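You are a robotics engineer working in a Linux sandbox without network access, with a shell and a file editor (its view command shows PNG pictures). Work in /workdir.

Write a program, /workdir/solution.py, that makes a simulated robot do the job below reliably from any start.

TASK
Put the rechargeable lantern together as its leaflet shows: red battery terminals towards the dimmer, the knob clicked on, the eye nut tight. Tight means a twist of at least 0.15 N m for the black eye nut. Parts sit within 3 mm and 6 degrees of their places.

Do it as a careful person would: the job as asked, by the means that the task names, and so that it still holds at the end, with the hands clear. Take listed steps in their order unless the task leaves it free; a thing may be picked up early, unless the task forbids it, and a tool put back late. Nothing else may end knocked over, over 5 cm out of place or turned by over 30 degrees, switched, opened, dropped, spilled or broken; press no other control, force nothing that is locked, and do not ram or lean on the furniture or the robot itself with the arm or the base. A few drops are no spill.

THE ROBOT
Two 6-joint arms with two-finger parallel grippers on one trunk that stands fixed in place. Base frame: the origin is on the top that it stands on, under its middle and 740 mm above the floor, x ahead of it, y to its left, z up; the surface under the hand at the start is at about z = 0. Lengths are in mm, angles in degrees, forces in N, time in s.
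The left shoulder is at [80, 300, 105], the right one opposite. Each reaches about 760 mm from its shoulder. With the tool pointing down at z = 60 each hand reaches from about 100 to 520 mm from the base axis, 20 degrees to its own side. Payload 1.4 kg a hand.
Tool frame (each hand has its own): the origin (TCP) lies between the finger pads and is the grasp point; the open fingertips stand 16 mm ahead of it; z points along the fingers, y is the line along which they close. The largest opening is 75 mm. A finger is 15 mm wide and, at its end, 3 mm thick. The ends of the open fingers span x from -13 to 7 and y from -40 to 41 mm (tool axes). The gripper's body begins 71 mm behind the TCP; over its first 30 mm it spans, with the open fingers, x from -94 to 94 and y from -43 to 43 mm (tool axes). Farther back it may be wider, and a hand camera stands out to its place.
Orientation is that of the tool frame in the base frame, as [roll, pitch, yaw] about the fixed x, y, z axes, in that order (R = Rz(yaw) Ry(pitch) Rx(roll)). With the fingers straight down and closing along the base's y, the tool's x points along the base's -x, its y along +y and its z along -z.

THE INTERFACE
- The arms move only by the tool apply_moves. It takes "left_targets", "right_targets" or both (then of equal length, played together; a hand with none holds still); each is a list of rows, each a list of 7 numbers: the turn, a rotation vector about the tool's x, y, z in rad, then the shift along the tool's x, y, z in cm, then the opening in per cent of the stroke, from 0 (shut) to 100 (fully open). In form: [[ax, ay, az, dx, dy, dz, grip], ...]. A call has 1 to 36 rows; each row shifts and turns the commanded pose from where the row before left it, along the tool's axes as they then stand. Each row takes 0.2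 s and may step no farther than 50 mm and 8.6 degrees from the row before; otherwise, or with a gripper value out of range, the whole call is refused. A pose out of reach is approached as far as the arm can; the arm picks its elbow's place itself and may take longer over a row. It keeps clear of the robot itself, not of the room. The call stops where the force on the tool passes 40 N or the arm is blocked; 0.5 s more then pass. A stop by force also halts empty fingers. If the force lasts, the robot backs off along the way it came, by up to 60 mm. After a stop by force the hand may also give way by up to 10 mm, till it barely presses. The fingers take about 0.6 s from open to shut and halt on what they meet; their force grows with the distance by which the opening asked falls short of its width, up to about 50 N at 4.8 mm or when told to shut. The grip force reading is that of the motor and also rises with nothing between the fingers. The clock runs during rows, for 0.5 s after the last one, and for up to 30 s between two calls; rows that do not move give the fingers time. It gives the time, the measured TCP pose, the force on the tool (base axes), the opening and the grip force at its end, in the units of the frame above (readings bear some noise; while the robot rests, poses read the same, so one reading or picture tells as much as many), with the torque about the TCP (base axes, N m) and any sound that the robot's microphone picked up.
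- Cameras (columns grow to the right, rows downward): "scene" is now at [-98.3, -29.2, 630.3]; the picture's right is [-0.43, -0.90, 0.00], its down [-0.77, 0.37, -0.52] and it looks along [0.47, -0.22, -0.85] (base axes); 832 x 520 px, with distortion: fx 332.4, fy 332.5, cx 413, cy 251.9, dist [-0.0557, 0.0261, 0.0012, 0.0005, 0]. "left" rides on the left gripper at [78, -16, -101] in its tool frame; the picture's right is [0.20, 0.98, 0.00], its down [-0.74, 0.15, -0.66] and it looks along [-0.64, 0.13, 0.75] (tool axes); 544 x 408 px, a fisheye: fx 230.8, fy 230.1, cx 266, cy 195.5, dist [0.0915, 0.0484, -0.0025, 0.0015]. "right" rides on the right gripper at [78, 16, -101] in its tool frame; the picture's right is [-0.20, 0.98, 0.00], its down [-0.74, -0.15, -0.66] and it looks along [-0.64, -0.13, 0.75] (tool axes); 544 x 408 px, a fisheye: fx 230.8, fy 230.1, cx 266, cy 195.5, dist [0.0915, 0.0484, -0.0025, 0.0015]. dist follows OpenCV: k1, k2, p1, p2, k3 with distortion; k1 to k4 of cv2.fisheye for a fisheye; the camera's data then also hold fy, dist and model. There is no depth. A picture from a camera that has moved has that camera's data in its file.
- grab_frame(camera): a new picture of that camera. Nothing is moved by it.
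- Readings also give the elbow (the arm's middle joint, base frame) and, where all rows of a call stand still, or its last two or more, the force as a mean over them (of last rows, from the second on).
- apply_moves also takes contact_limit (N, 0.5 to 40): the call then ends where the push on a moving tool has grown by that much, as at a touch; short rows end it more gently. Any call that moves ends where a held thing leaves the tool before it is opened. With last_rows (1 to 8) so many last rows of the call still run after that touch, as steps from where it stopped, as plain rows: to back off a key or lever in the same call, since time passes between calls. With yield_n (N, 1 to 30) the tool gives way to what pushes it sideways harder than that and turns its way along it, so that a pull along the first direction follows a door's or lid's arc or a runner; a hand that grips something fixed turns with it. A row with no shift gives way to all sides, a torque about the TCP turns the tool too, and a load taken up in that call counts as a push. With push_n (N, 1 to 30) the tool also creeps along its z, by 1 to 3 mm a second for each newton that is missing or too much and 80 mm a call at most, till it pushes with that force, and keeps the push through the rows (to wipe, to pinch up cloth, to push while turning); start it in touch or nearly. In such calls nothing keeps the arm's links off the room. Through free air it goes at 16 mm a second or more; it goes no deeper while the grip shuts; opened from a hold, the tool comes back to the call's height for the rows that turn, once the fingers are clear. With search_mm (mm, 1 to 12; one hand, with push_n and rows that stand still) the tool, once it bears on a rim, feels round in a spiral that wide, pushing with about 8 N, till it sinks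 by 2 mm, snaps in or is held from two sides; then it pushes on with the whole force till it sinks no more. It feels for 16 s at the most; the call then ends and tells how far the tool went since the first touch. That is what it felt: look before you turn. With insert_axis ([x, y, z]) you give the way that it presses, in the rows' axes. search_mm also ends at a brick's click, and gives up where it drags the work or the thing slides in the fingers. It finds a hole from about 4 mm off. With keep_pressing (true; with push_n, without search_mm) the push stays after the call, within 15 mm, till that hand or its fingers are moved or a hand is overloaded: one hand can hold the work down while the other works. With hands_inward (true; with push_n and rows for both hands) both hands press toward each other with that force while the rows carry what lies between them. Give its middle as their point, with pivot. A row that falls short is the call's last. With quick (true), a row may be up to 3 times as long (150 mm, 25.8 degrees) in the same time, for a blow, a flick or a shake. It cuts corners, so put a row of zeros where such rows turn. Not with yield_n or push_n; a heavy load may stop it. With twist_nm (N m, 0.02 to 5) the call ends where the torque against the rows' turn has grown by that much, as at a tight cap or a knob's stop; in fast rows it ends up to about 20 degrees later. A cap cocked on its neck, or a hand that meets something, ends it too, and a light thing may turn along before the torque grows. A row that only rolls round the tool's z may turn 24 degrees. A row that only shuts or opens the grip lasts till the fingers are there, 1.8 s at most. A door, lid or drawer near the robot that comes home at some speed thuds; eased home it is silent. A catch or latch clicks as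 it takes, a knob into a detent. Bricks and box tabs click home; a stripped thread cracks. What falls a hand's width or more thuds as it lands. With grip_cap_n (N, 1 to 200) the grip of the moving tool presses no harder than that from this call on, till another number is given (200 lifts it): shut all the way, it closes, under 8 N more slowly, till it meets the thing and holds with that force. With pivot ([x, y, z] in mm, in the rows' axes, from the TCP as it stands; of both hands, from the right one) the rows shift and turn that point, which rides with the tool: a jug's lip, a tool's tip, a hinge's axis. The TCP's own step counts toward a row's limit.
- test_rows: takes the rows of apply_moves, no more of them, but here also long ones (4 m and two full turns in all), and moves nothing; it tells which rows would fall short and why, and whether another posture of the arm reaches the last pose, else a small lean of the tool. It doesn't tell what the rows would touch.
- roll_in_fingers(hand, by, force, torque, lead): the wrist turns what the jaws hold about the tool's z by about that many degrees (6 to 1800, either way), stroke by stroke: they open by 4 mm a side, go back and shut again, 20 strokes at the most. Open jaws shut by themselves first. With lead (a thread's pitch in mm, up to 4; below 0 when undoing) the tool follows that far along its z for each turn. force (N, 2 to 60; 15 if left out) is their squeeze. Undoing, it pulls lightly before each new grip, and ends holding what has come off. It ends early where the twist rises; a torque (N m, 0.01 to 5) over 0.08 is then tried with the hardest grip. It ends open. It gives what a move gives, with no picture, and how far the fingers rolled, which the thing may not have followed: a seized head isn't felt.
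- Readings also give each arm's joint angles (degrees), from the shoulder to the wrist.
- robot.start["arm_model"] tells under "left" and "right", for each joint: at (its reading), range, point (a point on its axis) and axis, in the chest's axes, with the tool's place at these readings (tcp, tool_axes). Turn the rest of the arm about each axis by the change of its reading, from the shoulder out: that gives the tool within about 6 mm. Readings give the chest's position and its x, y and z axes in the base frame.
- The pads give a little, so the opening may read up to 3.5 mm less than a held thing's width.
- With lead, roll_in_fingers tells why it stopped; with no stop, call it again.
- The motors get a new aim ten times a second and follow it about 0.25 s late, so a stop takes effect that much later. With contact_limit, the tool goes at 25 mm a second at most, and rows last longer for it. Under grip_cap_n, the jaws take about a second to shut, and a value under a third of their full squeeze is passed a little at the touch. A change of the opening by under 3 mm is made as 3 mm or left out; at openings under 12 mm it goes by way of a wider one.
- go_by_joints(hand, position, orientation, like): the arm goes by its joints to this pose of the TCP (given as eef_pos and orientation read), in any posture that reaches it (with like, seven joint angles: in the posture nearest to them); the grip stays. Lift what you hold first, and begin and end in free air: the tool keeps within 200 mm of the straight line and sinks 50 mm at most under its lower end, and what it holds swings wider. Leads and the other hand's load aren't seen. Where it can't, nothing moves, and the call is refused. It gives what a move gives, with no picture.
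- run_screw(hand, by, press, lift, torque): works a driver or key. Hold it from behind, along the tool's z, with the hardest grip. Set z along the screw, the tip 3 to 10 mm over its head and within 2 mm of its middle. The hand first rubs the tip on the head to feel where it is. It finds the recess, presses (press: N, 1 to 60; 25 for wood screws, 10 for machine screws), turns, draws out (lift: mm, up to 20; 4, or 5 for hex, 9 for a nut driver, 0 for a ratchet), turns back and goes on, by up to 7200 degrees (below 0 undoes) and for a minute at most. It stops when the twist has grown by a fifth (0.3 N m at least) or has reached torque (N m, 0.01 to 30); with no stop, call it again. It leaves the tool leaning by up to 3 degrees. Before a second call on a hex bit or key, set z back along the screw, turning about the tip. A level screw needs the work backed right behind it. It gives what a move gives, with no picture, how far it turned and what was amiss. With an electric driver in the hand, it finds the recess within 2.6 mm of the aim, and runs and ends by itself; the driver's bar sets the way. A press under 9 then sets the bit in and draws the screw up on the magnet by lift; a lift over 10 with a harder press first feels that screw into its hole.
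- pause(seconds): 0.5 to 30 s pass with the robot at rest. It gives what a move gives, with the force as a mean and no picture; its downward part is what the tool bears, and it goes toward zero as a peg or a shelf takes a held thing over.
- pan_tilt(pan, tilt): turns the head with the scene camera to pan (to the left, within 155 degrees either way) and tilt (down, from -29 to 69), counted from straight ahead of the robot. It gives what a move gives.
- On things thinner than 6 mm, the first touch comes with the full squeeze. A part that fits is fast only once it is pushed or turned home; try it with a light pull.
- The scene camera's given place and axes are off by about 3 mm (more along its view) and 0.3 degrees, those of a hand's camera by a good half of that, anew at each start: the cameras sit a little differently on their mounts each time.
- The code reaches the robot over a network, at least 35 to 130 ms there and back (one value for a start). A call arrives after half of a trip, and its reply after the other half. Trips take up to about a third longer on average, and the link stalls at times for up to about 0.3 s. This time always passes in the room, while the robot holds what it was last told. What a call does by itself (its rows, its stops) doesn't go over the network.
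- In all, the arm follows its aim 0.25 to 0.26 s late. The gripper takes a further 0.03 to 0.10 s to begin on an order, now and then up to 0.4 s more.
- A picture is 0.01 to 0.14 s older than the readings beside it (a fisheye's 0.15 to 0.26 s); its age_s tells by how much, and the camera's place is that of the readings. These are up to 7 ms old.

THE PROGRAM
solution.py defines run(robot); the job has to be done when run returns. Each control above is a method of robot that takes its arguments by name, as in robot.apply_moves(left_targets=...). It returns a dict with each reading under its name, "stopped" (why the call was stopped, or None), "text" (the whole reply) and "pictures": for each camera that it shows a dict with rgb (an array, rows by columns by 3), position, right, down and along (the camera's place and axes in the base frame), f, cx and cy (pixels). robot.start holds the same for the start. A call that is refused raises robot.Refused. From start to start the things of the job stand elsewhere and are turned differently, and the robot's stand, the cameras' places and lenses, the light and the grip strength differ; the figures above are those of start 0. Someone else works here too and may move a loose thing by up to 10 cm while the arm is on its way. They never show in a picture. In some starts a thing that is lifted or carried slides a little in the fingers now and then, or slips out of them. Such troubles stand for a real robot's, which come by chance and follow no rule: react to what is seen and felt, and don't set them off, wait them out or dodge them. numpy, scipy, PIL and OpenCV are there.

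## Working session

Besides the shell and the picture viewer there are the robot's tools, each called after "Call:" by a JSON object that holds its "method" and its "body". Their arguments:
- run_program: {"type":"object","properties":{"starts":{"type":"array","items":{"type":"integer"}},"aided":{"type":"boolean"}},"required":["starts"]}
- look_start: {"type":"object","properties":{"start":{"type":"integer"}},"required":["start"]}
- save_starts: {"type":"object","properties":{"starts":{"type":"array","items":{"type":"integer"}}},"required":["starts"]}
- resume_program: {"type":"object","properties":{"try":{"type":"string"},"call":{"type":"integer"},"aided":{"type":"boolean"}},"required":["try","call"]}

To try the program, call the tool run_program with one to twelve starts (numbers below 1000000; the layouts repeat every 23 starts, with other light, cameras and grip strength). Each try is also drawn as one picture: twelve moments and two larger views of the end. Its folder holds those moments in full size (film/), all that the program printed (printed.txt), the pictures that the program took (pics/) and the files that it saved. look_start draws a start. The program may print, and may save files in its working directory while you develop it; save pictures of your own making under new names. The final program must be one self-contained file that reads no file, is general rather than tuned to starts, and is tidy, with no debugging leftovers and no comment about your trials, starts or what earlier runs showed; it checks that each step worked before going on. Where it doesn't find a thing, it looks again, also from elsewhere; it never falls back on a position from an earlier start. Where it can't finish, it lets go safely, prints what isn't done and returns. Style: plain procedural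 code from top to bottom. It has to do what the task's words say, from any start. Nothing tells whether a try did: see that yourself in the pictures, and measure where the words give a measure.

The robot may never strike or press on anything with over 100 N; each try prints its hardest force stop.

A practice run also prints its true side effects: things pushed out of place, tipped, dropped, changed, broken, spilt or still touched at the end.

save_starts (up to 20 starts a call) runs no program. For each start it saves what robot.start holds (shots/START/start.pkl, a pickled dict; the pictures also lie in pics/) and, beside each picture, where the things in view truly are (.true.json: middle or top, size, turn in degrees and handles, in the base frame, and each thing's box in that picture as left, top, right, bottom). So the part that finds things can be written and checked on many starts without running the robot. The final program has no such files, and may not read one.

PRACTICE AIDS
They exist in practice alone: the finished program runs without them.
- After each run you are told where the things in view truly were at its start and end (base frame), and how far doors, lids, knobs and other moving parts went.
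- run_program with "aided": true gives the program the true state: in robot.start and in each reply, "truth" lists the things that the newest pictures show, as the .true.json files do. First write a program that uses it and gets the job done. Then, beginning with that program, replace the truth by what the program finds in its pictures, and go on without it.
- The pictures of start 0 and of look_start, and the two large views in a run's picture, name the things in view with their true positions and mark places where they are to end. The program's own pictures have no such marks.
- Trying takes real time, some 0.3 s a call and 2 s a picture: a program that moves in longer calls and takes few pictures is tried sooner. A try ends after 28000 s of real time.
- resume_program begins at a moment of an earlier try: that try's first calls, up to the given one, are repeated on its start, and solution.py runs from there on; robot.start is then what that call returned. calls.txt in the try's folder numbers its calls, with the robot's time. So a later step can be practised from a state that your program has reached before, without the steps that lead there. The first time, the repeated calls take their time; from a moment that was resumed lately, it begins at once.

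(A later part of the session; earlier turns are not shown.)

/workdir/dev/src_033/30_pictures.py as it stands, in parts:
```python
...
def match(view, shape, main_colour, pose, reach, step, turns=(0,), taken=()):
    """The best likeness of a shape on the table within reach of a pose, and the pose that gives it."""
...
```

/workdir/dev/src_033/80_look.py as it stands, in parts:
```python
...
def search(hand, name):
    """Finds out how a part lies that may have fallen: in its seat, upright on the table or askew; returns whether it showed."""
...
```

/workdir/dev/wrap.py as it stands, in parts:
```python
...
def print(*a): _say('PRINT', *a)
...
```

```bash
cd /workdir/dev && cat ov.py; cat wrap.py | head -150; ls /workdir/tries 2>/dev/null | tail -3; ls /workdir
```

```text
from util import *
import sys,copy,os,gzip
STATE=('arms','things','room','table_shades','mistakes','covariance')
def restore(s):
    s=copy.deepcopy(s)
    if 'covariance' in s and len(s['covariance'])<UNKNOWNS:
        keep=np.r_[0:18,21:39,42:UNKNOWNS]; C=np.zeros((UNKNOWNS,UNKNOWNS)); C[np.ix_(keep,keep)]=s['covariance']; s['covariance']=C
        for a in s['arms'].values(): a['errors']=np.r_[a['errors'],0,0,0]; a['command']=a['joints']
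    for k in s:
        g=getattr(L,k)
        if isinstance(g,(dict,set)): g.clear(); g.update(s[k])
        else: g[:]=s[k]
    for a in arms.values(): a.setdefault('barred',[]); a.setdefault('in step',True); a.setdefault('trail',a['joints'])
    for t in things.values(): t.setdefault('seen by',HANDS if 'seen' in t else ())
    for k in ('fixed','clutter'):
        if k in room: room[k]=[p if len(p)==10 else solid(p[0],p[1],p[7],*p[2:7],p[8]) for p in room[k]]
_c={}
def rdir(run):
    if '_' in str(run) and '/' not in str(run): a,b=run.split('_'); return f'/workdir/runs/{int(a):03d}_start{b}'
    return run if '/' in str(run) else sorted(glob.glob(f'/workdir/runs/{int(run):03d}_*'))[0]
def load(run):
    d=rdir(run)
    if d not in _c: _c[d]=pickle.load(open(d+'/dev.pkl','rb') if os.path.exists(d+'/dev.pkl') else gzip.open(d+'/dev.pkl.gz'))
    return _c[d]
def grabs(run): return [c for c in load(run)['calls'] if c[1]=='grab_frame']
def pic(run,n):
    g=grabs(run); k=[c[0] for c in g].index(n); c=g[k]; cam=c[2]['camera']
    fs=sorted((f for f in glob.glob(rdir(run)+'/pics/*.png') if not os.path.basename(f).startswith('000')),key=lambda f:int(os.path.basename(f).split('_')[0]))
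    f=fs[k+len(fs)-len(g)]; assert cam in f,(f,cam,len(fs),len(g))
    return cam,{**c[3]['pic'],'rgb':cv2.imread(f)[...,::-1].copy()},c[3]['state']
def view_at(run,n):
    cam,p,s=pic(run,n); restore(s)
    return scene_view(p) if cam=='scene' else hand_view(cam,p)
def edges(im,view,name,k,col=(255,255,0),local=None):
    local=inv(view['pose'])@located(name) if local is None else local
    try: pts=outline(view,shape_of(name),local,neighbours(view,name))[0]
    except Exception as e: return
    for u,v in (pixels(view,moved(local,pts))+.5)*k: cv2.circle(im,(int(u),int(v)),0 if k<3 else 1,col,-1)
def overlay(view,names=None,k=2,centre=None,size=None,gain=1):
    im=cv2.resize(np.uint8((view['rgb']*float(gain)).clip(0,255)),None,fx=k,fy=k,interpolation=cv2.INTER_CUBIC)
    for n in (things if names is None else names):
        c=moved(inv(view['pose']),middle(n)[None])[0]
        if c[2]>0: edges(im,view,n,k,(0,255,255) if things[n]['on'] in HANDS else (255,255,0))
    if centre is not None:
        u,v=pixels(view,moved(inv(view['pose']),middle(centre)[None]))[0]*k
        im=cv2.getRectSubPix(im,(size*k,size*k),(float(int(u)),float(int(v))))
    return im
def save(ims,cols,f='/workdir/tmp/o.png',labels=None):
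    h=max(i.shape[0] for i in ims); w=max(i.shape[1] for i in ims); rows=-(-len(ims)//cols)
    M=np.zeros((h*rows,w*cols,3),np.uint8)
    for j,i in enumerate(ims):
        y,x=j//cols*h,j%cols*w; M[y:y+i.shape[0],x:x+i.shape[1]]=i
        if labels: cv2.putText(M,str(labels[j]),(x+3,y+14),0,.5,(255,255,255),1)
    cv2.imwrite(f,M[...,::-1])
def diag(view,name,k=4,size=120,gain=1.2,refit=5,local=None,centre=None):
    local=inv(view['pose'])@located(name) if local is None else local; r=None
    if refit:
        r=fit(view,name,local,refit); local=r['local'] if r else local
    im=cv2.resize(np.uint8((view['rgb']*float(gain)).clip(0,255)),None,fx=k,fy=k,interpolation=cv2.INTER_CUBIC)
    pts,out,sides,rim=outline(view,shape_of(name),local,neighbours(view,name))
    if len(pts):
        uv=pixels(view,moved(local,pts)); off,sure=find_edges(view,uv,out,sides,2)
        for p,o,f,s,sd in zip(uv,out,off,sure,sides.T):
            plain=COLOUR[sd[0]]!=COLOUR[sd[1]]
            col=(0,0,255) if s<(.25 if plain else .08) else (255,0,255) if abs(f)>1 else (0,255,0) if plain else (0,255,255)
            a=(p+.5)*k; b=(p+o*f*(s>.05)+.5)*k
            cv2.line(im,tuple(np.int32(a).tolist()),tuple(np.int32(b).tolist()),col,1); cv2.circle(im,tuple(np.int32(a).tolist()),1,col,-1)
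    c=np.array([[0,0,HEIGHT[name]/2]]) if centre is None else np.array([centre])
    u,v=pixels(view,moved(local,c))[0]*k
    im=cv2.getRectSubPix(im,(size*k,size*k),(float(int(u)),float(int(v))))
    cv2.putText(im,f"{name} q{r['quality']:.2f} s{r['surprise']:.0f}" if r else name,(60,14),0,.5,(255,255,0),1)
    return im
if __name__=='__main__':
    # ov.py run centre|- size k n...
    run,centre,size,k=sys.argv[1],sys.argv[2].replace('_',' '),int(sys.argv[3]),int(sys.argv[4]); ns=[int(x) for x in sys.argv[5:]]
    gain=float(os.environ.get('GAIN',1))
    ims=[overlay(view_at(run,n),[] if os.environ.get('RAW') else None,k,None if centre=='-' else centre,size,gain) for n in ns]
    save(ims,max(1,min(len(ims),1500//ims[0].shape[1])),labels=ns)
# ======== development only
import gzip as _gz, pickle as _pk, time as _tm, traceback as _tb, copy as _cp, os as _os, glob as _gl
np.set_printoptions(precision=2, suppress=True, linewidth=170)
_G = globals(); _D = {'n': 0, 'depth': 0, 't0': _tm.time()}; _CALLS = []; _SNAPS = []
_LOG = open('log.txt', 'w')
_print = print
def print(*a): _say('PRINT', *a)
def _say(*a):
    _LOG.write(f"[{_D['n']:4d}] " + ' ' * _D['depth'] + ' '.join(str(x) for x in a) + '\n'); _LOG.flush()
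_STATE = ('arms', 'things', 'room', 'table_shades', 'mistakes', 'covariance', 'relays', 'redone', 'fallen')
def _state():
    seen = room.pop('seen', None); s = _cp.deepcopy({k: _G[k] for k in _STATE})
    if seen is not None: room['seen'] = s['room']['seen'] = seen
    return s
def _restore(s):
    for k in s:
        if isinstance(_G[k], (dict, set)): _G[k].clear(); _G[k].update(s[k])
        else: _G[k][:] = s[k]
class _Proxy:
    def __init__(s, r): s._r = r; s.start = r.start; s.Refused = r.Refused
    def __getattr__(s, k):
        def f(**kw):
            if _D['n'] > _D.get('max', 2300) or _tm.time() - _D['t0'] > _D.get('tmax', 9000): raise RuntimeError('dev limit')
            pre = _state() if k == 'grab_frame' else None
            r = getattr(s._r, k)(**kw); _D['n'] += 1
            c = {a: b for a, b in r.items() if a != 'pictures'}
            if pre: c['pic'] = {a: b for a, b in r['pictures'][kw['camera']].items() if a != 'rgb'}; c['state'] = pre
            _CALLS.append((_D['n'], k, kw, c))
            if r.get('truth'): _D['truth'] = r['truth']
            for l in r.get('text', '').split('\n'):
                if ':' not in l[:45] or 'sound' in l or 'heard' in l or ('stop' in l and 'so far' not in l) or 'reach' in l:
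                    if 'joints allow' in l or 'every row is in reach' in l: continue
                    if k != 'grab_frame' and l.strip(): _say('!!', l[:230])
            return r
        return f
def _short(x):
    if isinstance(x, dict) and 'rgb' in x: return x['camera']
    if isinstance(x, dict) and 'quality' in x: return f"q{x['quality']:.2f} s{x['surprise']:.0f}"
    if isinstance(x, np.ndarray) and x.shape == (4, 4): return f"<{x[0,3]:.1f},{x[1,3]:.1f},{x[2,3]:.1f},{heading(x):.0f}>"
    if isinstance(x, np.ndarray): return str(x.round().astype(int).tolist()) if x.size < 8 else '..'
    if isinstance(x, (list, tuple)): return '(' + ','.join(_short(y) for y in x[:6]) + ')'
    if isinstance(x, (float, np.floating)): return f'{x:.1f}'
    return str(x)[:60]
def _trace(name, enter=True, after=None):
    f = _G[name]
    def g(*a, **k):
        head = name + _short(a) + (str(k) if k else '')
        if enter: _say(head, f"t={_tm.process_time():.0f}"); _D['depth'] += 1
        try: r = f(*a, **k)
        except Trouble as e: _say('TROUBLE in', name, e); raise
        finally: _D['depth'] -= enter
        extra = after(r, *a, **k) if after else ''
        if extra is not None and (not enter or r is not None or extra): _say(*([] if enter else [head]), '->', _short(r), extra)
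        return r
    _G[name] = g
def _sd(n): return np.sqrt(np.diag(covariance)[SLOTS[n]])
def _thing(r, v, n, *a, **k): return f"{_D.pop('fit', '')} {untwist(things[n]['pose'])[:3] if things[n]['on'] else _short(things[n]['pose'])}" + (f" tilt {np.degrees(things[n]['pose'][:2, 2])}" if things[n]['on'] == 'base' else '')
def _fit(r, v, n, *a):
    if len(_D.get('fit', '')) > 100: return
    _D['fit'] = _D.get('fit', '') + ' ' + _short(r) + (f" d{r['change'][SLOTS[n]]}" if r and things[n]['on'] else '')
def _match(r, v, *a):
    if v['camera'] != 'scene': _D['fit'] = f'm{r[0]:.2f}'
def _err(r, h, T, *a, **k): return f'err {(true_tool(h) - T)[:3, 3]} {untwist(inv(T) @ true_tool(h))[3:]}'
for _n in ('survey', 'park', 'pick', 'approach_seat', 'feel_in', 'seat', 'mount', 'push_in', 'line_up', 'let_go', 'put_down', 'look', 'press_knob', 'tighten', 'recover', 'locate', 'plan_base', 'back_off', 'place_part', 'place_base'):
    if _n in _G: _trace(_n)
_trace('examine', True, lambda r, h, n: f"errors {arms[h]['errors'][:6]} {arms[h]['errors'][12:].round(1)}")
def _tilt(T): return f"{np.degrees(np.arctan2(T[2, 0], -T[2, 2])):.0f}/{np.degrees(np.arcsin(T[2, 1].clip(-1, 1))):.0f}"
def _lean(T): return f"{np.degrees(np.arccos(T[2, 2].clip(-1, 1))):.0f}"
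_trace('plan_part', True, lambda r, *a: f"tilt {_tilt(r[1][0])}")
_trace('plan_righting', True, lambda r, n: f"tilt {_tilt(located(n) @ r[1][0])} > {_tilt(r[2] @ r[1][0])} lean {_lean(located(n))} > {_lean(r[2])}")
_trace('plan_rest', True, lambda r, h, n: f"lean {_lean(r)}")
_trace('support', False, lambda r, h, v, n, g: [f"{r:.2f} lean {_lean(located(n))} {_D.pop('fit', '')}"[:60], None][int(r < .45)])
def _tr(n):
    t = [t for t in _D.get('truth', []) if _KN[KIND[n]] in t['name']]
    t = min(t, key=lambda t: norm(np.array(t['centre']) - located(n)[:3, 3]), default=None)
    return f" TRUE {t['centre']} {t['yaw']} {t['tilt']}" if t else ''
_trace('search', True, lambda r, h, n: f"on {things[n]['on']} fallen {n in fallen} mid {moved(located(n), np.array([[0, 0, HEIGHT[n] / 2]]))[0]} lean {_lean(located(n))}" + _tr(n))
for _n in ('sight', 'refine', 'sits'): _trace(_n, False, _thing)
for _n in ('rub', 'press_home'): _trace(_n, False, lambda r, h, *a: f'z {true_tool(h)[2, 3]:.1f}')
def _held(r, h, n, *a):
    _D.pop('fit', None); t = [t for t in _D.get('truth', []) if _KN[KIND[n]] in t['name']]
    t = min(t, key=lambda t: norm(np.array(t['centre']) - located(n)[:3, 3]), default=None)
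    return f"{_D.pop('acc', 'NOFIT')} held {untwist(held_pose(h, n))[:3]} mid {moved(located(n), np.array([[0, 0, HEIGHT[n] / 2]]))[0]} yaw {heading(located(n)):.0f} tilt {np.degrees(np.arccos(located(n)[2, 2])):.1f}" + (f" TRUE {t['centre']} {t['yaw']} {t['tilt']}" if t else '')
_KN = dict(base='base', battery='battery', dimmer='switch', deck='deck', knob='knob', reflector='reflector', column='column', globe='globe', hood='hood', nut='eye nut')
def _acc(r, v, res):
    n = [n for n in things if things[n]['on'] in HANDS]
    _D['acc'] = _short(res) + (f" d{res['change'][SLOTS[n[0]]]}" if n else '')
_trace('accept', False, _acc); _trace('check_hold', False, _held)
_trace('fit', False, _fit); _trace('match', False, _match)
_trace('glide', False, lambda r, h, T, *a, **k: _err(r, h, T) if k.get('free') is False and not a[:1] == () else None)
_trace('settle', False, _err); _trace('sink', False, lambda r, h, T, *a, **k: f'h {height_over(h, T):.1f}')
_trace('travel', False, lambda r, h, q, *a: f'miss {true_joints(h) - q}')
_trace('set_gap', False, lambda r, h, g, **k: f"gap {arms[h]['gap']} force {link['reply'][h + '_grasp_force']}")
_trace('turn_nut', False, lambda r, h, *a: f'{np.array(r[0])} z {true_tool(h)[2, 3]:.1f} ' + str([(t['centre'], t['yaw'], t['tilt']) for t in _D.get('truth', []) if 'eye nut' in t['name']]))
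_persist = persist
def persist(step, *a):
    name = a[0] if a else 'base'
    _SNAPS.append((_D['n'], name, _state())); _persist(step, *a)
    _say('TRUTH', [(t['name'][-9:], t['centre'], t['yaw'], t['tilt'], t['foot_top_z']) for t in _D.get('truth', []) if _KN[KIND[name]] in t['name'] or 'base' in t['name']])
_run = run
def _main(robot): _run(robot)
def run(robot):
    try: _main(_Proxy(robot))
    except Exception as e: _say(_tb.format_exc()); _print('EXC', repr(e))
    _f = _gz.open('dev.pkl.gz', 'wb', 1)
    _pk.dump(dict(calls=_CALLS, snaps=_SNAPS, end=_state(), start={k: v for k, v in robot.start.items() if k != 'pictures'}), _f); _f.close()
    _print('placed', len(parts_on('base')), 'cpu', round(_tm.process_time()), 'real', round(_tm.time() - _D['t0']))
def _resume(robot, run, n):
    d = _pk.load(_gz.open(f'/workdir/runs/{run}/dev.pkl.gz', 'rb'))
    s = [s[2] for s in d['snaps'] if s[0] == n] or [c[3]['state'] for c in d['calls'] if c[0] == n and 'state' in c[3]]
    _restore(s[0]); link.update(robot=robot, reply=robot.start); _D['n'] = n
dev
pics
runs
shots
solution.py
start0
tmp
```

```bash
cd /workdir/dev && python3 ov.py 33_218 reflector 240 3 303 306 311 365 && cat src/80_look*.py
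```

```text
# ---------------------------------------------------------------- looking

def sweep(pans):
    views = []
    for pan in pans:
        call("pan_tilt", pan=pan, tilt=56)
        views.append(scene_view(picture("scene")))
    find_room(views)
    return views


def park(hand, swing=PARKED[0], lean=PARKED[1]):
    """Folds an arm up high, swung about that far inward from straight ahead."""
    postures = grid(np.arange(-140, 31, 10.), [-50, -35, -15, 10, 25], [50, 70, 90], [80], [90], [0])
    postures = postures[joint_room(postures) > 4]
    near, low = clearance(hand, postures, 75, obstacles())
    out = norm(tool_pose(hand, postures)[:, :2, 3] - shoulder(hand)[:2], axis=1)
    rating = 2 * np.minimum(near, 50) + np.minimum(low, 210) - .2 * out - abs(postures[:, :2] - [swing, lean]) @ [1, 3]
    for posture in postures[np.argsort(-rating)[:4]]:
        if abs(posture - true_joints(hand)).max() < 6:
            return
        try:
            return travel(hand, posture)
        except Trouble:
            continue


def survey(names, found=()):
    """Finds parts with the head camera, with the arms held now this way and now that; returns those that never show."""
    views, found = [], list(found)
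    for attempt, (swing, lean) in enumerate([(-120, 10), (-10, 25), (-70, -50), (20, -35)]):
        for hand in HANDS:
            park(hand, swing, lean)
        views = views[-3:] + sweep((-50, 0, 50) if attempt < 2 else (-85, -30, 25, 80))
        found += [find for view in views[3 * (attempt > 0):] for find in candidates(view, names)]
        missing = choose_parts(found, names)
        if not missing:
            break
    find_clutter(views)
    return missing


def shown_share(hand, tool, name, points):
    """How many of these points of a part the hand's camera would see past the fingers, their load and other parts."""
    camera = tool @ inv(true_tool(hand)) @ located(hand) @ arms[hand]["mount"]
    shapes = [posed(tool, hand_shape(arms[hand]["gap"]))]
    shapes += [posed(tool @ held_pose(hand, part), PLAIN[KIND[part]]) for part in parts_on(hand)]
    shapes += [posed(located(part), whole_shape(part)) for part in parts_on(None) if part != name]
    local = moved(inv(camera) @ located(name), points)
    directions = local / norm(local, axis=1, keepdims=True)
    free = cast(posed(inv(camera), join(*shapes))[0], directions)[1] > norm(local, axis=1)
    return np.mean(free & (directions[:, Z] > .6) & (abs(directions[:, Y]) < .62))


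def hidden(hand, name):
    return shown_share(hand, true_tool(hand), name, strewn(name, 60)[0]) < .65


def look_round(view, name):
    """Fits what a picture shows besides the named part."""
    for part in sorted(parts_on(None), key=lambda part: -RADIUS[part]):
        if part not in (name, things[name]["on"], *fallen) and in_view(view, part):
            if part == "base" and name in fallen:
                refine(view, part)
            elif not (sight(view, part) or hidden(view["camera"], part)):
                sight(view, part, far=True)
    for part in parts_on("base"):
        if part != name and in_view(view, part) and not carried_with("base"):
            refine(view, part)


def look(hand, name):
    """Takes a picture and fits the named part and others near by; returns whether that one showed."""
    view, body = hand_view(hand, picture(hand)), things[name]["on"] or name
    if name in fallen:
        shown = refine(view, name, 7)
    else:
        shown = sight(view, body) or body == "base" and refine(view, body, 6) or sight(view, body, far=True)
    if name != body:
        shown = sits(view, name)
        if shown:
            refine(view, name, 5)
    look_round(view, name)
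    return shown


def visit(hand, target, visited, slant=0):
    """Takes the hand's camera to a new side of a place."""
    for posture in viewpoints(hand, target, visited, slant)[:3]:
        try:
            travel(hand, posture)
            break
        except Trouble:
            continue
    visited.append(true_joints(hand))


def examine(hand, name):
    """Looks at a part from above: from several sides if the arm is new or the part's turn is not plain."""
    visited, sightings = [], 0
    needed = 1 if arms[hand]["calibrated"] else 5
    while len(visited) < needed + 3:
        visit(hand, middle(name), visited)
        sightings += look(hand, name)
        if sightings >= needed and (things[name]["turn known"] or len(SYMMETRY[KIND[name]]) > 2):
            arms[hand]["calibrated"] = True
            return True
    return False


def calibrate(hand):
    """Calibrates an arm on a large part in easy reach."""
    if not arms[hand]["calibrated"]:
        examine(hand, min(set(parts_on(None)) - fallen, key=lambda part: reach_error(hand, middle(part), 320) - RADIUS[part]))


def support(hand, views, name, guess):
    """Takes up a guess at where a part is; returns how well its edges and colours then fit these views."""
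    assume(name, *guess)
    colours = agreement(views, strewn(name, 1000), located(name)[None], middle(name))[0]
    anew = (hand_view(hand, view) for view in views)
    return min(colours, .05 + colours / 5) + np.mean([merit(fit(view, name, inv(view["pose"]) @ located(name), 5)) for view in anew])


def best_guess(hand, name):
    """Looks round where a part was, three slanted views at a time; returns the last ones and its lie, if it shows."""
    proud = 2.5 * (name in ("knob", "nut"))
    seated = "base", shift(z=proud) @ SEAT[name], SEATED_SPREAD + proud * np.eye(6)[Z]
    aims, visited, views = [middle(name)], [], []
    for last in (False, False, True):
        for _ in range(3):
            visit(hand, aims[-1], visited, -25)
            views.append(hand_view(hand, picture(hand)))
            look_round(views[-1], name)
            weigh_pixels(views[-1], name)
        places = likely_places(views, name, aims[0])
        guesses = [seated] + [(None, lie_of(views[-3:], name, place), [2, 2, 2, 4, 4, 4]) for place in places]
        scores = [support(hand, views[-3:], name, guess) + .12 * (guess is seated) for guess in guesses]
        guess = guesses[np.argmax(scores)] if max(scores) > .62 else None
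        assume(name, *(guess or guesses[1]))
        aims.append(middle(name) if guess else max(places, key=lambda place: norm(place - aims, axis=1).min() > 40))
        if last or guess and norm(aims[-1] - aims[-2]) < 60:
            return views[-3:], guess


def search(hand, name):
    """Finds out how a part lies that may have fallen: in its seat, upright on the table or askew; returns whether it showed."""
    before = things[name]["on"], things[name]["pose"], SEATED_SPREAD
    fallen.add(name)
    assume(name, None, located(name), SEATED_SPREAD)
    calibrate(hand)
    views, guess = best_guess(hand, name)
    assume(name, *(guess or before))
    if guess:
        for view in views:
            refine(hand_view(hand, view), name, 5)
        things[name].update({"seen by": {hand}, "turn known": name in parts_on("base")})
    pose = located(name)
    standing = guess and on_table(name, pose) and pose[Z, Z] > .99
    if standing:
        assume_on_table(name, shift(*pose[:2, 3]) @ turn(Z, heading(pose)), 2, 5)
    if standing or things[name]["on"]:
        fallen.remove(name)
    return bool(guess)
```

View /workdir/tmp/o.png

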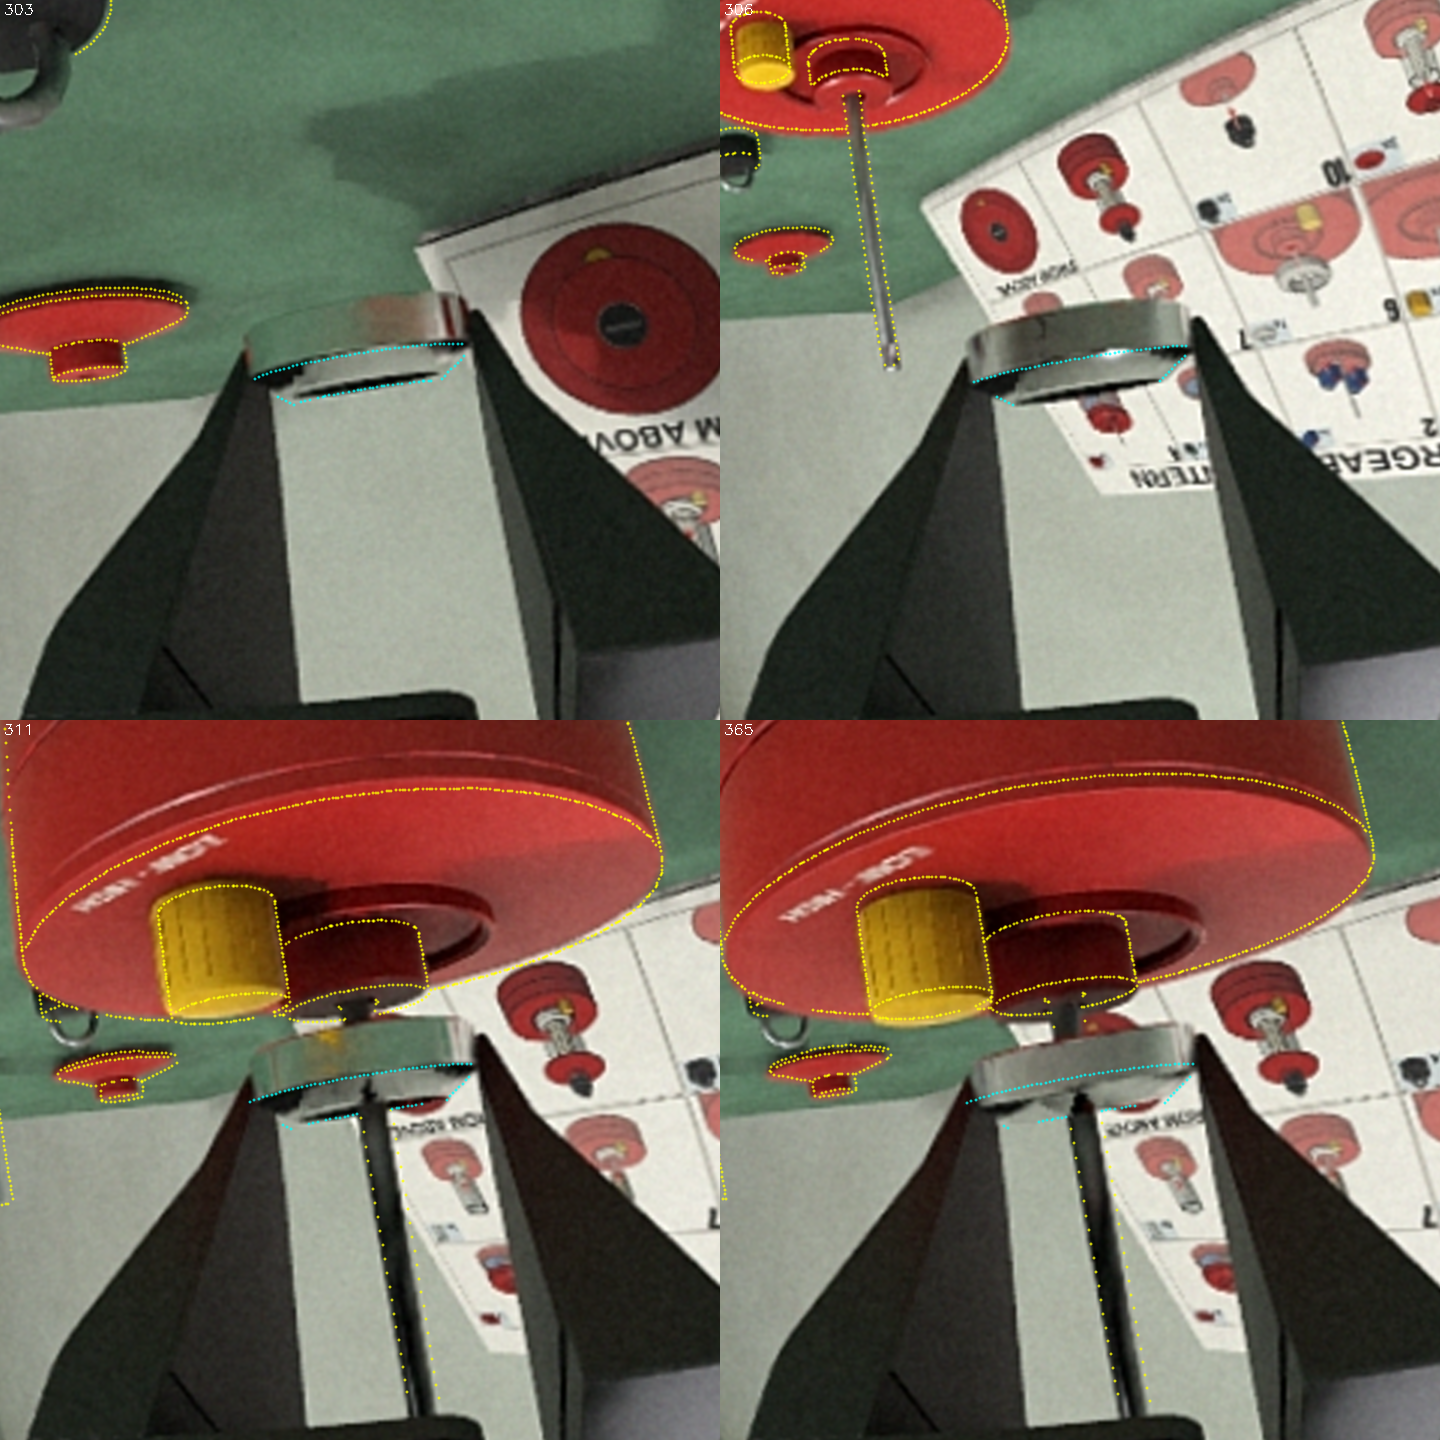

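```bash
cd /workdir/dev && cat > tl.py <<'E'
import glob,re,sys,collections
rows=collections.defaultdict(list)
for r in sys.argv[1:]:
  for d in sorted(glob.glob(f'/workdir/runs/{int(r):03d}_*')):
    try: L=open(d+'/log.txt').read().split('\n')
    except: continue
    tilt=None
    for i,l in enumerate(L):
        m=re.search(r'None\) tilt (-?\d+)/',l)
        if m: tilt=int(m[1])
        m=re.match(r'\[ *(\d+)\] *mount\((\w+),([\w ]+)\)',l)
        if m: n0,name=int(m[1]),m[3].split()[-1]; big=0
        m=re.search(r'check_hold.* d\[([^\]]*)\]',l)
        if m:
            v=[float(x) for x in m[1].split()]
            try: big=max(big,sum(x*x for x in v[:3])**.5)
            except NameError: pass
        m=re.match(r'\[ *(\d+)\] *(let_go|TROUBLE in mount)',l)
        if m and 'n0' in dir() and n0:
            rows[name].append((tilt,int(m[1])-n0,round(big),m[2][0],d[-12:].replace('_start','_'))); n0=0
for k,v in rows.items():
    print(k)
    for lo,hi in((-60,-45),(-40,-30),(-25,-15),(-10,10),(15,60)):
        w=[x for x in v if lo<=x[0]<=hi]
        if w: print('  ',lo,hi,len(w),'median',sorted(x[1] for x in w)[len(w)//2],[x for x in w if x[1]>55 or x[2]>3])
E
python3 tl.py 27 31 32 33
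```

```text
battery
   -60 -45 34 median 26 [(-50, 27, 5, 'l', '027_146'), (-50, 26, 4, 'l', '027_148'), (-45, 27, 4, 'l', '027_151'), (-50, 23, 5, 'l', '031_165'), (-50, 71, 2, 'l', '032_191'), (-55, 20, 4, 'l', '032_198'), (-50, 174, 3, 'T', '032_203')]
   -10 10 38 median 24 [(10, 178, 0, 'T', '027_151')]
   15 60 29 median 24 [(20, 23, 5, 'l', '033_212')]
dimmer
   -60 -45 24 median 22 [(-45, 22, 8, 'l', '027_151'), (-45, 19, 8, 'l', '031_161'), (-45, 22, 4, 'l', '031_163'), (-45, 19, 5, 'l', '031_177'), (-45, 19, 7, 'l', '032_191'), (-45, 23, 4, 'l', '032_201'), (-45, 22, 5, 'l', '033_207'), (-45, 31, 5, 'l', '033_209'), (-45, 18, 4, 'l', '033_222')]
   -40 -30 16 median 24 [(-40, 19, 5, 'l', '027_144'), (-40, 24, 4, 'l', '027_145'), (-40, 21, 4, 'l', '027_146'), (-40, 22, 4, 'l', '027_147'), (-40, 179, 3, 'T', '027_151'), (-40, 22, 4, 'l', '027_155'), (-35, 197, 0, 'T', '027_159'), (-40, 188, 3, 'T', '027_160'), (-40, 22, 5, 'l', '027_160'), (-40, 59, 4, 'l', '031_165'), (-40, 189, 3, 'T', '032_190'), (-40, 66, 0, 'l', '032_197'), (-40, 20, 7, 'l', '033_219')]
   -10 10 13 median 24 [(-5, 134, 1, 'l', '027_159'), (-5, 81, 0, 'l', '031_180')]
   15 60 1 median 31 []
deck
   -60 -45 4 median 32 []
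   15 60 45 median 30 [(15, 73, 2, 'l', '027_151'), (30, 30, 4, 'l', '027_160')]
knob
   -40 -30 2 median 21 []
   -10 10 35 median 25 []
   15 60 10 median 23 []
reflector
   -60 -45 6 median 19 [(-50, 172, 8, 'T', '033_218')]
   -10 10 1 median 18 []
   15 60 39 median 18 [(20, 18, 4, 'l', '031_177')]
column
   -40 -30 2 median 29 []
   -25 -15 43 median 28 [(-25, 31, 8, 'l', '033_223')]
globe
   -40 -30 23 median 17 [(-30, 17, 9, 'l', '032_192'), (-30, 15, 7, 'l', '032_201'), (-30, 18, 4, 'l', '033_212')]
   -25 -15 23 median 18 [(-25, 17, 7, 'l', '027_144'), (-25, 18, 11, 'l', '033_208')]
hood
   -25 -15 45 median 21 [(-20, 22, 5, 'l', '031_165'), (-20, 21, 6, 'l', '031_177')]
nut
   -60 -45 4 median 26 []
   -40 -30 41 median 24 []
   -25 -15 1 median 23 []
```

```bash
cd /workdir/dev && cat src/40_estimate*.py
```

```text
# ---------------------------------------------------------------- where the parts and the hands truly are

# One Kalman filter holds each part's pose error and each arm's errors: six steady joint offsets,
# six that change with the posture, the camera's place on the hand, and the arm's footing.
SLOTS = {hand: np.arange(21) + 21 * index for index, hand in enumerate(HANDS)}
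SLOTS.update({name: np.arange(6) + 42 + 6 * index for index, name in enumerate(PARTS)})
UNKNOWNS = 42 + 6 * len(PARTS)
OFFSET_SPREAD = np.array([.8, .8, 1, 2.5, 2, 3])
POSTURE_SPREAD, FOOTING_SPREAD = .2, 2.
CAMERA_SPREAD = np.repeat([1.8, .25], 3)
MID_POSTURE = np.array([0., 4, 99, 78, 90, 0])
SEATED_SPREAD = np.array([.6, .6, 1, .5, .5, 2])
BACKLASH = np.array([.15, .04, .02, .04, .02, .04])  # degrees by which a link trails its motor's reading

covariance = np.zeros((UNKNOWNS, UNKNOWNS))
things = {}  # per part: what it is on (a hand, the base, or None for the table), its pose on that, if its turn is known


def located(name, change=np.zeros(UNKNOWNS)):
    """The pose of a part, or of a hand as its camera has it, with the unknowns changed by so much."""
    own = change[..., SLOTS[name]]
    if name in HANDS:
        errors = arms[name]["errors"] + own
        tool = tool_pose(name, arms[name]["joints"] + errors[..., :6] + errors[..., 6:12])
        return shift(own[..., 18], own[..., 19]) @ tool @ twist(errors[..., 12:18])
    pose, parent = things[name]["pose"] @ twist(own), things[name]["on"]
    return located(parent, change) @ pose if parent else pose


def offsets(hand):
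    return arms[hand]["errors"][:6] + arms[hand]["errors"][6:12]


def true_joints(hand):
    return arms[hand]["joints"] + offsets(hand)


def true_tool(hand):
    return tool_pose(hand, true_joints(hand))


def read_joints(hand, tool):
    return arm_joints(hand, shift(*footing(hand)) @ tool)


def note_joints(hand, tool):
    """Takes a new reading, which the links trail; the offsets that depend on the posture fade as the arm travels."""
    read, slots = read_joints(hand, tool), SLOTS[hand][6:12]
    joints = np.clip(arms[hand]["trail"], read - BACKLASH, read + BACKLASH)
    kept = np.exp(-max(0, abs(joints - arms[hand]["joints"]).max() - .1) / 60)
    arms[hand].update(joints=joints, trail=joints)
    arms[hand]["errors"][6:12] *= kept
    covariance[slots] *= kept
    covariance[:, slots] *= kept
    covariance[slots, slots] += POSTURE_SPREAD ** 2 * (1 - kept ** 2)


def doubt(name, spread):
    covariance[SLOTS[name], SLOTS[name]] += np.square(spread)


def doubt_offsets(hand):
    """Doubts an arm's joint offsets, and its footing with them: in mid posture the tool is about where it is read."""
    slope = (tool_pose(hand, MID_POSTURE + 1e-3 * np.eye(6)) - tool_pose(hand, MID_POSTURE))[:, :3, 3] / 1e-3
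    ways = OFFSET_SPREAD[:, None] * np.c_[np.eye(6), np.zeros((6, 12)), slope * [-1, -1, 0]]
    covariance[np.ix_(SLOTS[hand], SLOTS[hand])] += ways.T @ ways


def assume(name, parent, pose, spread):
    """Starts a part's estimate anew."""
    things[name] = {"turn known": False, "seen by": (), **things.get(name, {}), "on": parent, "pose": pose}
    covariance[SLOTS[name]] = covariance[:, SLOTS[name]] = 0
    doubt(name, spread)


def assume_on_table(name, pose, spread, turn_spread):
    up = abs(pose[Z, :3])
    assume(name, None, pose, np.r_[spread * (1 - up) + .1, turn_spread * up + .1])


def respin(name, degrees):
    """Turns a part's estimate about its own axis, and takes that turn as roughly known."""
    slots, spin = SLOTS[name], np.kron(np.eye(2), turn(Z, -degrees)[:3, :3])
    spin[5] = 0
    covariance[slots] = spin @ covariance[slots]
    covariance[:, slots] = covariance[:, slots] @ spin.T
    doubt(name, [0, 0, 0, 0, 0, 6])
    things[name].update({"pose": things[name]["pose"] @ turn(Z, degrees), "turn known": True})


def parts_on(parent):
    return [name for name, thing in things.items() if thing["on"] == parent]


def carried_with(name):
    """The parts that count as one body with the base, once the deck hides its inside."""
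    return [part for part in parts_on(name) if KIND[part] != "battery"] if "deck" in parts_on(name) else []


def shape_of(name):
    """The shape to fit, with its seams."""
    def own(part):
        detailed = KIND[part] in DETAILED and things[part]["turn known"] and not carried_with(part)
        return (DETAILED if detailed else PLAIN)[KIND[part]]

    shapes = [own(name)] + [(*posed(things[part]["pose"], own(part)), own(part)[2]) for part in carried_with(name)]
    firsts = np.cumsum([0] + [len(shape[0]) for shape in shapes])
    return *join(*shapes), np.concatenate([shape[2] + [first, 0, first] for shape, first in zip(shapes, firsts)])


def whole_shape(name):
    return join(PLAIN[KIND[name]], *[posed(things[part]["pose"], PLAIN[KIND[part]]) for part in parts_on(name)])


def middle(name):
    return moved(located(name), np.array([[0, 0, min(HEIGHT[name], 60) / 2]]))[0]


def camera_pose(picture):
    return np.r_[np.c_[picture["right"], picture["down"], picture["along"], picture["position"]], [[0, 0, 0, 1]]]


def hand_view(hand, picture):
    """A hand camera's picture with its colour classes, and where neither fingers nor load hide the scene."""
    arm = arms[hand]
    arm["trail"] = picture.get("joints", arm["joints"])
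    note_joints(hand, camera_pose(picture) @ inv(arm["mount"]))
    view = {**picture, **colour_classes(hand, picture["rgb"])}
    view.update(camera=hand, joints=arm["joints"], pose=located(hand) @ arm["mount"])
    view["hand"] = posed(inv(view["pose"]) @ true_tool(hand), hand_shape(arm["gap"]))
    load = [posed(inv(view["pose"]) @ located(name), whole_shape(name)) for name in parts_on(hand)]
    view["clear"] = cv2.blur(np.float32(render(view, join(view["hand"], *load)[0])[0] < 0), (5, 5))
    return view


def neighbours(view, name):
    """The shapes, in the camera's frame, that may hide a part or show behind it."""
    def cone(part):
        centre = moved(inv(view["pose"]) @ located(part), np.array([[0, 0, HEIGHT[part] / 2]]))[0]
        return centre / norm(centre), np.arcsin(min(1, np.hypot(RADIUS[part], HEIGHT[part] / 2) / norm(centre)))

    axis, width = cone(name)
    others = [part for part in things if part not in [name, *carried_with(name)]]
    near = [part for part in others if np.arccos(min(1, cone(part)[0] @ axis)) < width + cone(part)[1]]
    return [view["hand"]] + [posed(inv(view["pose"]) @ located(part), PLAIN[KIND[part]]) for part in near]


def expected(view, name, change):
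    """A part's pose in the camera's frame, how that follows the unknowns, and its covariance."""
    changes = change + np.r_[np.zeros((1, UNKNOWNS)), 1e-3 * np.eye(UNKNOWNS)]
    local = inv(located(view["camera"], changes) @ arms[view["camera"]]["mount"]) @ located(name, changes)
    slope = untwist(inv(local[0]) @ local[1:]).T / 1e-3
    ray = inv(local[0])[:3, 3]
    size = max(RADIUS[name], HEIGHT[name] / 2)
    shape_error = block_diag(np.eye(3) * (.1 + norm(ray) / 1500) ** 2 + np.outer(ray, ray) * (.15 / size) ** 2,
                             np.eye(3) * (.1 + 12 / size) ** 2)
    return local[0], slope, slope @ covariance @ slope.T + shape_error


def robust_step(rows, off, sure, reach, prior, ahead, step):
    """The change that best closes the gaps to the edges found, heeding those less that disagree; and what it then knows."""
    for width in np.geomspace(reach, max(.5, reach / 3), 6):
        weight = sure / (1 + ((off - rows @ step) / width) ** 2) ** 2 / max(.6, width / 2) ** 2
        knowledge = rows.T @ (rows * weight[:, None]) + prior
        step = np.linalg.solve(knowledge, rows.T @ (off * weight) - prior @ ahead)
    return step, knowledge


def align_camera(hand, picture):
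    """Measures how a camera sits on its hand by the outline of the open fingers."""
    def seen(errors, along):
        edge = np.array([np.interp(along, range(len(FINGER_OUTLINE)), column) for column in FINGER_OUTLINE.T]).T
        points = np.concatenate([(edge + [0, arms[hand]["gap"] / 2, 0]) * [1, side, 1] for side in (1, -1)])
        return pixels(view, moved(inv(twist(errors) @ arms[hand]["mount"]), points))

    view, errors = {**picture, **colour_classes(hand, picture["rgb"])}, np.zeros(6)
    along = grid(range(len(FINGER_OUTLINE) - 1), np.arange(.1, 1, .1)).sum(1)
    sides = np.tile([[PAINT["steel"]], [PAINT["table"]]], 2 * len(along))
    for reach in (9, 6, 4, 2.5, 1.5):
        uv = seen(errors, along)
        tangent = (seen(errors, along + 1e-3) - uv) * np.repeat([1, -1], len(along))[:, None]
        outward = tangent[:, ::-1] * [-1, 1] / norm(tangent, axis=1, keepdims=True)
        off, sure = find_edges(view, uv, outward, sides, reach)
        rows = ((seen(errors + 1e-3 * np.eye(6), along) - uv) * outward).sum(2).T / 1e-3
        step, knowledge = robust_step(rows, off, sure, reach, np.diag(CAMERA_SPREAD ** -2), errors, np.zeros(6))
        errors = errors + step
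    if np.mean((abs(off - rows @ step) < .7) & (sure > .25)) > .65:
        slots = SLOTS[hand][12:18]
        arms[hand]["errors"][12:18] = errors
        covariance[np.ix_(slots, slots)] = inv(knowledge) + np.diag([.4, .4, .4, .05, .05, .05]) ** 2


def fit(view, name, guess, reach):
    """Draws a part's edges onto the picture's, from a guess in the camera's frame; None if too few show."""
    shape, others = shape_of(name), neighbours(view, name)
    local, change, bias = guess, np.zeros(UNKNOWNS), 0
    nudges = twist(1e-3 * np.eye(6))
    for reach in np.geomspace(reach, 1.5, 3 + int(reach / 2.5)):
        pose, slope, spread = expected(view, name, change)
        ahead = slope @ change + untwist(inv(pose) @ local)
        points, outward, sides, rim = outline(view, shape, local, others)
        if len(points) < 12:
            return None
        uv = pixels(view, moved(local, points))
        off, sure = find_edges(view, uv, outward, sides, reach)
        rows = np.c_[((pixels(view, moved(local @ nudges, points)) - uv) * outward).sum(2).T / 1e-3, rim]
        prior = block_diag(inv(spread), 1 / .25 ** 2)
        step, knowledge = robust_step(rows, off, sure, reach, prior, np.r_[ahead, 0], np.r_[np.zeros(6), bias])
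        local, bias, ahead = local @ twist(step[:6]), step[6], ahead + step[:6]
        gain = covariance @ slope.T @ inv(spread)
        change = gain @ ahead
    plain = COLOUR[sides[0]] != COLOUR[sides[1]]
    agrees = (abs(off - rows @ step) < 1.2) & (sure > .25)
    return {"local": local, "change": change, "learnt": gain @ (spread - inv(knowledge)[:6, :6]) @ gain.T,
            "surprise": ahead @ inv(spread) @ ahead, "quality": (agrees & plain).sum() / (plain.sum() + 6)}


def merit(result):
    return result["quality"] - result["surprise"] / 150 if result else 0


def best_fit(view, name, guess):
    """Fits a part from a guess; where the camera's lean is unsure, also from guesses that lean this way and that."""
    lean = np.sqrt(np.trace(expected(view, name, np.zeros(UNKNOWNS))[2][3:5, 3:5]))
    leans = grid([0], [0], [0], [0, -lean, lean], [0, -lean, lean], [0])[:9 if lean > 1.8 else 1]
    centre = shift(z=min(HEIGHT[name], RADIUS[name]) / 2)
    return max((fit(view, name, guess @ centre @ twist(six) @ inv(centre), 4 + RADIUS[name] / 25) for six in leans), key=merit)


def accept(view, result):
    covariance[:] -= (result["learnt"] + result["learnt"].T) / 2
    for hand in HANDS:
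        arms[hand]["errors"] += result["change"][SLOTS[hand]]
    for name, thing in things.items():
        thing["pose"] = thing["pose"] @ twist(result["change"][SLOTS[name]])
    view["pose"] = located(view["camera"]) @ arms[view["camera"]]["mount"]


def marked_turn(view, name, local):
    """By how much the base or the deck must turn for its marks to lie where they show; None if another turn may fit too."""
    turns, score, hidden = np.arange(-180, 180, 1.5), 0, 0
    if inv(local)[Z, 3] < (.55 if name == "deck" or parts_on(name) else .76) * norm(local[:3, 3]):
        return None
    for part in carried_with(name) or [name] + parts_on(name):
        pose = local @ turn(Z, turns) @ inv(located(name)) @ located(part)
        for colour, *place in MARKS.get(KIND[part], ()):
            uv = pixels(view, moved(pose, place + grid([-2, 0, 2], [-2, 0, 2], [0])))
            score = score + (sample(view[colour], uv) * sample(view["clear"], uv)).mean(1) ** .5
            hidden = np.maximum(hidden, 1 - sample(view["clear"], uv).mean(1))
    best = score.argmax()
    rival = (score + .6 * hidden)[abs((turns - turns[best] + 180) % 360 - 180) > 30].max()
    return turns[best] if score[best] > max(.9, rival + .2) else None


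def taken_places(name):
    return [(located(part)[:3, 3], .8 * RADIUS[part]) for part in parts_on(None) if part != name and things[part]["seen by"]]


def sight(view, name, far=False):
    """Finds a part on the table in a hand's picture, near its expected place or far round it."""
    local, _, spread = expected(view, name, np.zeros(UNKNOWNS))
    reach = 130 if far else 4 + 3 * np.sqrt(np.trace(spread[:3, :3]))
    boxy, turns = name in BOXY, (0,)
    if boxy:
        turns = np.arange(0, 360, 20) if far or not things[name]["turn known"] else (-8, 0, 8)
    step = max(1.5, min(RADIUS[name] / 5, reach / 3), reach / 28)
    score, pose = match(view, whole_shape(name), MAIN_COLOUR[name], located(name), reach, step, turns, taken_places(name))
    if score < (.45 if far else .3):
        return False
    guess, before = inv(view["pose"]) @ pose, (dict(things[name]), covariance.copy())
    # A part may have been moved since another camera saw it, so no single one settles the arm's bearings.
    if view["camera"] not in things[name]["seen by"]:
        doubt(name, norm((pose - located(name))[:3, 3]) * np.array([1, 1, 0, 0, 0, 0]))
    if boxy and not things[name]["turn known"]:
        respin(name, heading(inv(located(name)) @ pose))
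    result = None if far else best_fit(view, name, guess)
    # What surprises has been moved; where that does not explain it either, the arm is not where it was thought to be.
    if far or result and result["surprise"] > 30:
        things[name]["turn known"] &= boxy or bool(norm((pose - located(name))[:3, 3]) < 8)
        assume_on_table(name, pose, 15, 10)
        result = best_fit(view, name, guess)
    if result and result["surprise"] > 30 and result["quality"] > .8:
        doubt_offsets(view["camera"])
        for part in parts_on(None):
            doubt(part, [5, 5, 0, 0, 0, 3])
        result = best_fit(view, name, guess)
    if result and name in DETAILS and not (parts_on(name) and things[name]["turn known"]):
        degrees = marked_turn(view, name, result["local"])
        if degrees is not None and (abs(degrees) > 10 or not things[name]["turn known"]):
            respin(name, degrees)
            result = fit(view, name, result["local"] @ turn(Z, degrees), 3)
    if not result or result["quality"] < .5 or result["surprise"] > 40:
        things[name], covariance[:] = before
        return False
    accept(view, result)
    things[name]["seen by"] = {view["camera"], *things[name]["seen by"]}
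    room["clutter"] = [piece for piece in room["clutter"] if distance(middle(name), [piece]) > 0]
    return True


def refine(view, name, reach=4):
    """Fits a part that is held or already in place, from where it is expected."""
    result = fit(view, name, inv(view["pose"]) @ located(name), reach)
    if not result or result["quality"] < .45 or result["surprise"] > 30:
        return False
    accept(view, result)
    return True


def sits(view, name):
    """Whether a part on the base shows within the allowed play of its place."""
    before = covariance.copy()
    doubt(name, [1.5, 1.5, 2, 2.5, 2.5, 2.5])
    result = fit(view, name, inv(view["pose"]) @ located(name), 6)
    covariance[:] = before
    if merit(result) < (.72 if name in BOXY else .45):
        return False
    error = result["change"][SLOTS[name]]
    return norm(error[:3]) < 3 and norm(error[3:5]) < 6


def in_view(view, name):
    centre = moved(inv(view["pose"]), middle(name)[None])
    return norm(centre) < 360 and centre[0, Z] > .55 * norm(centre) and sample(view["clear"], pixels(view, centre))[0] > .5
```

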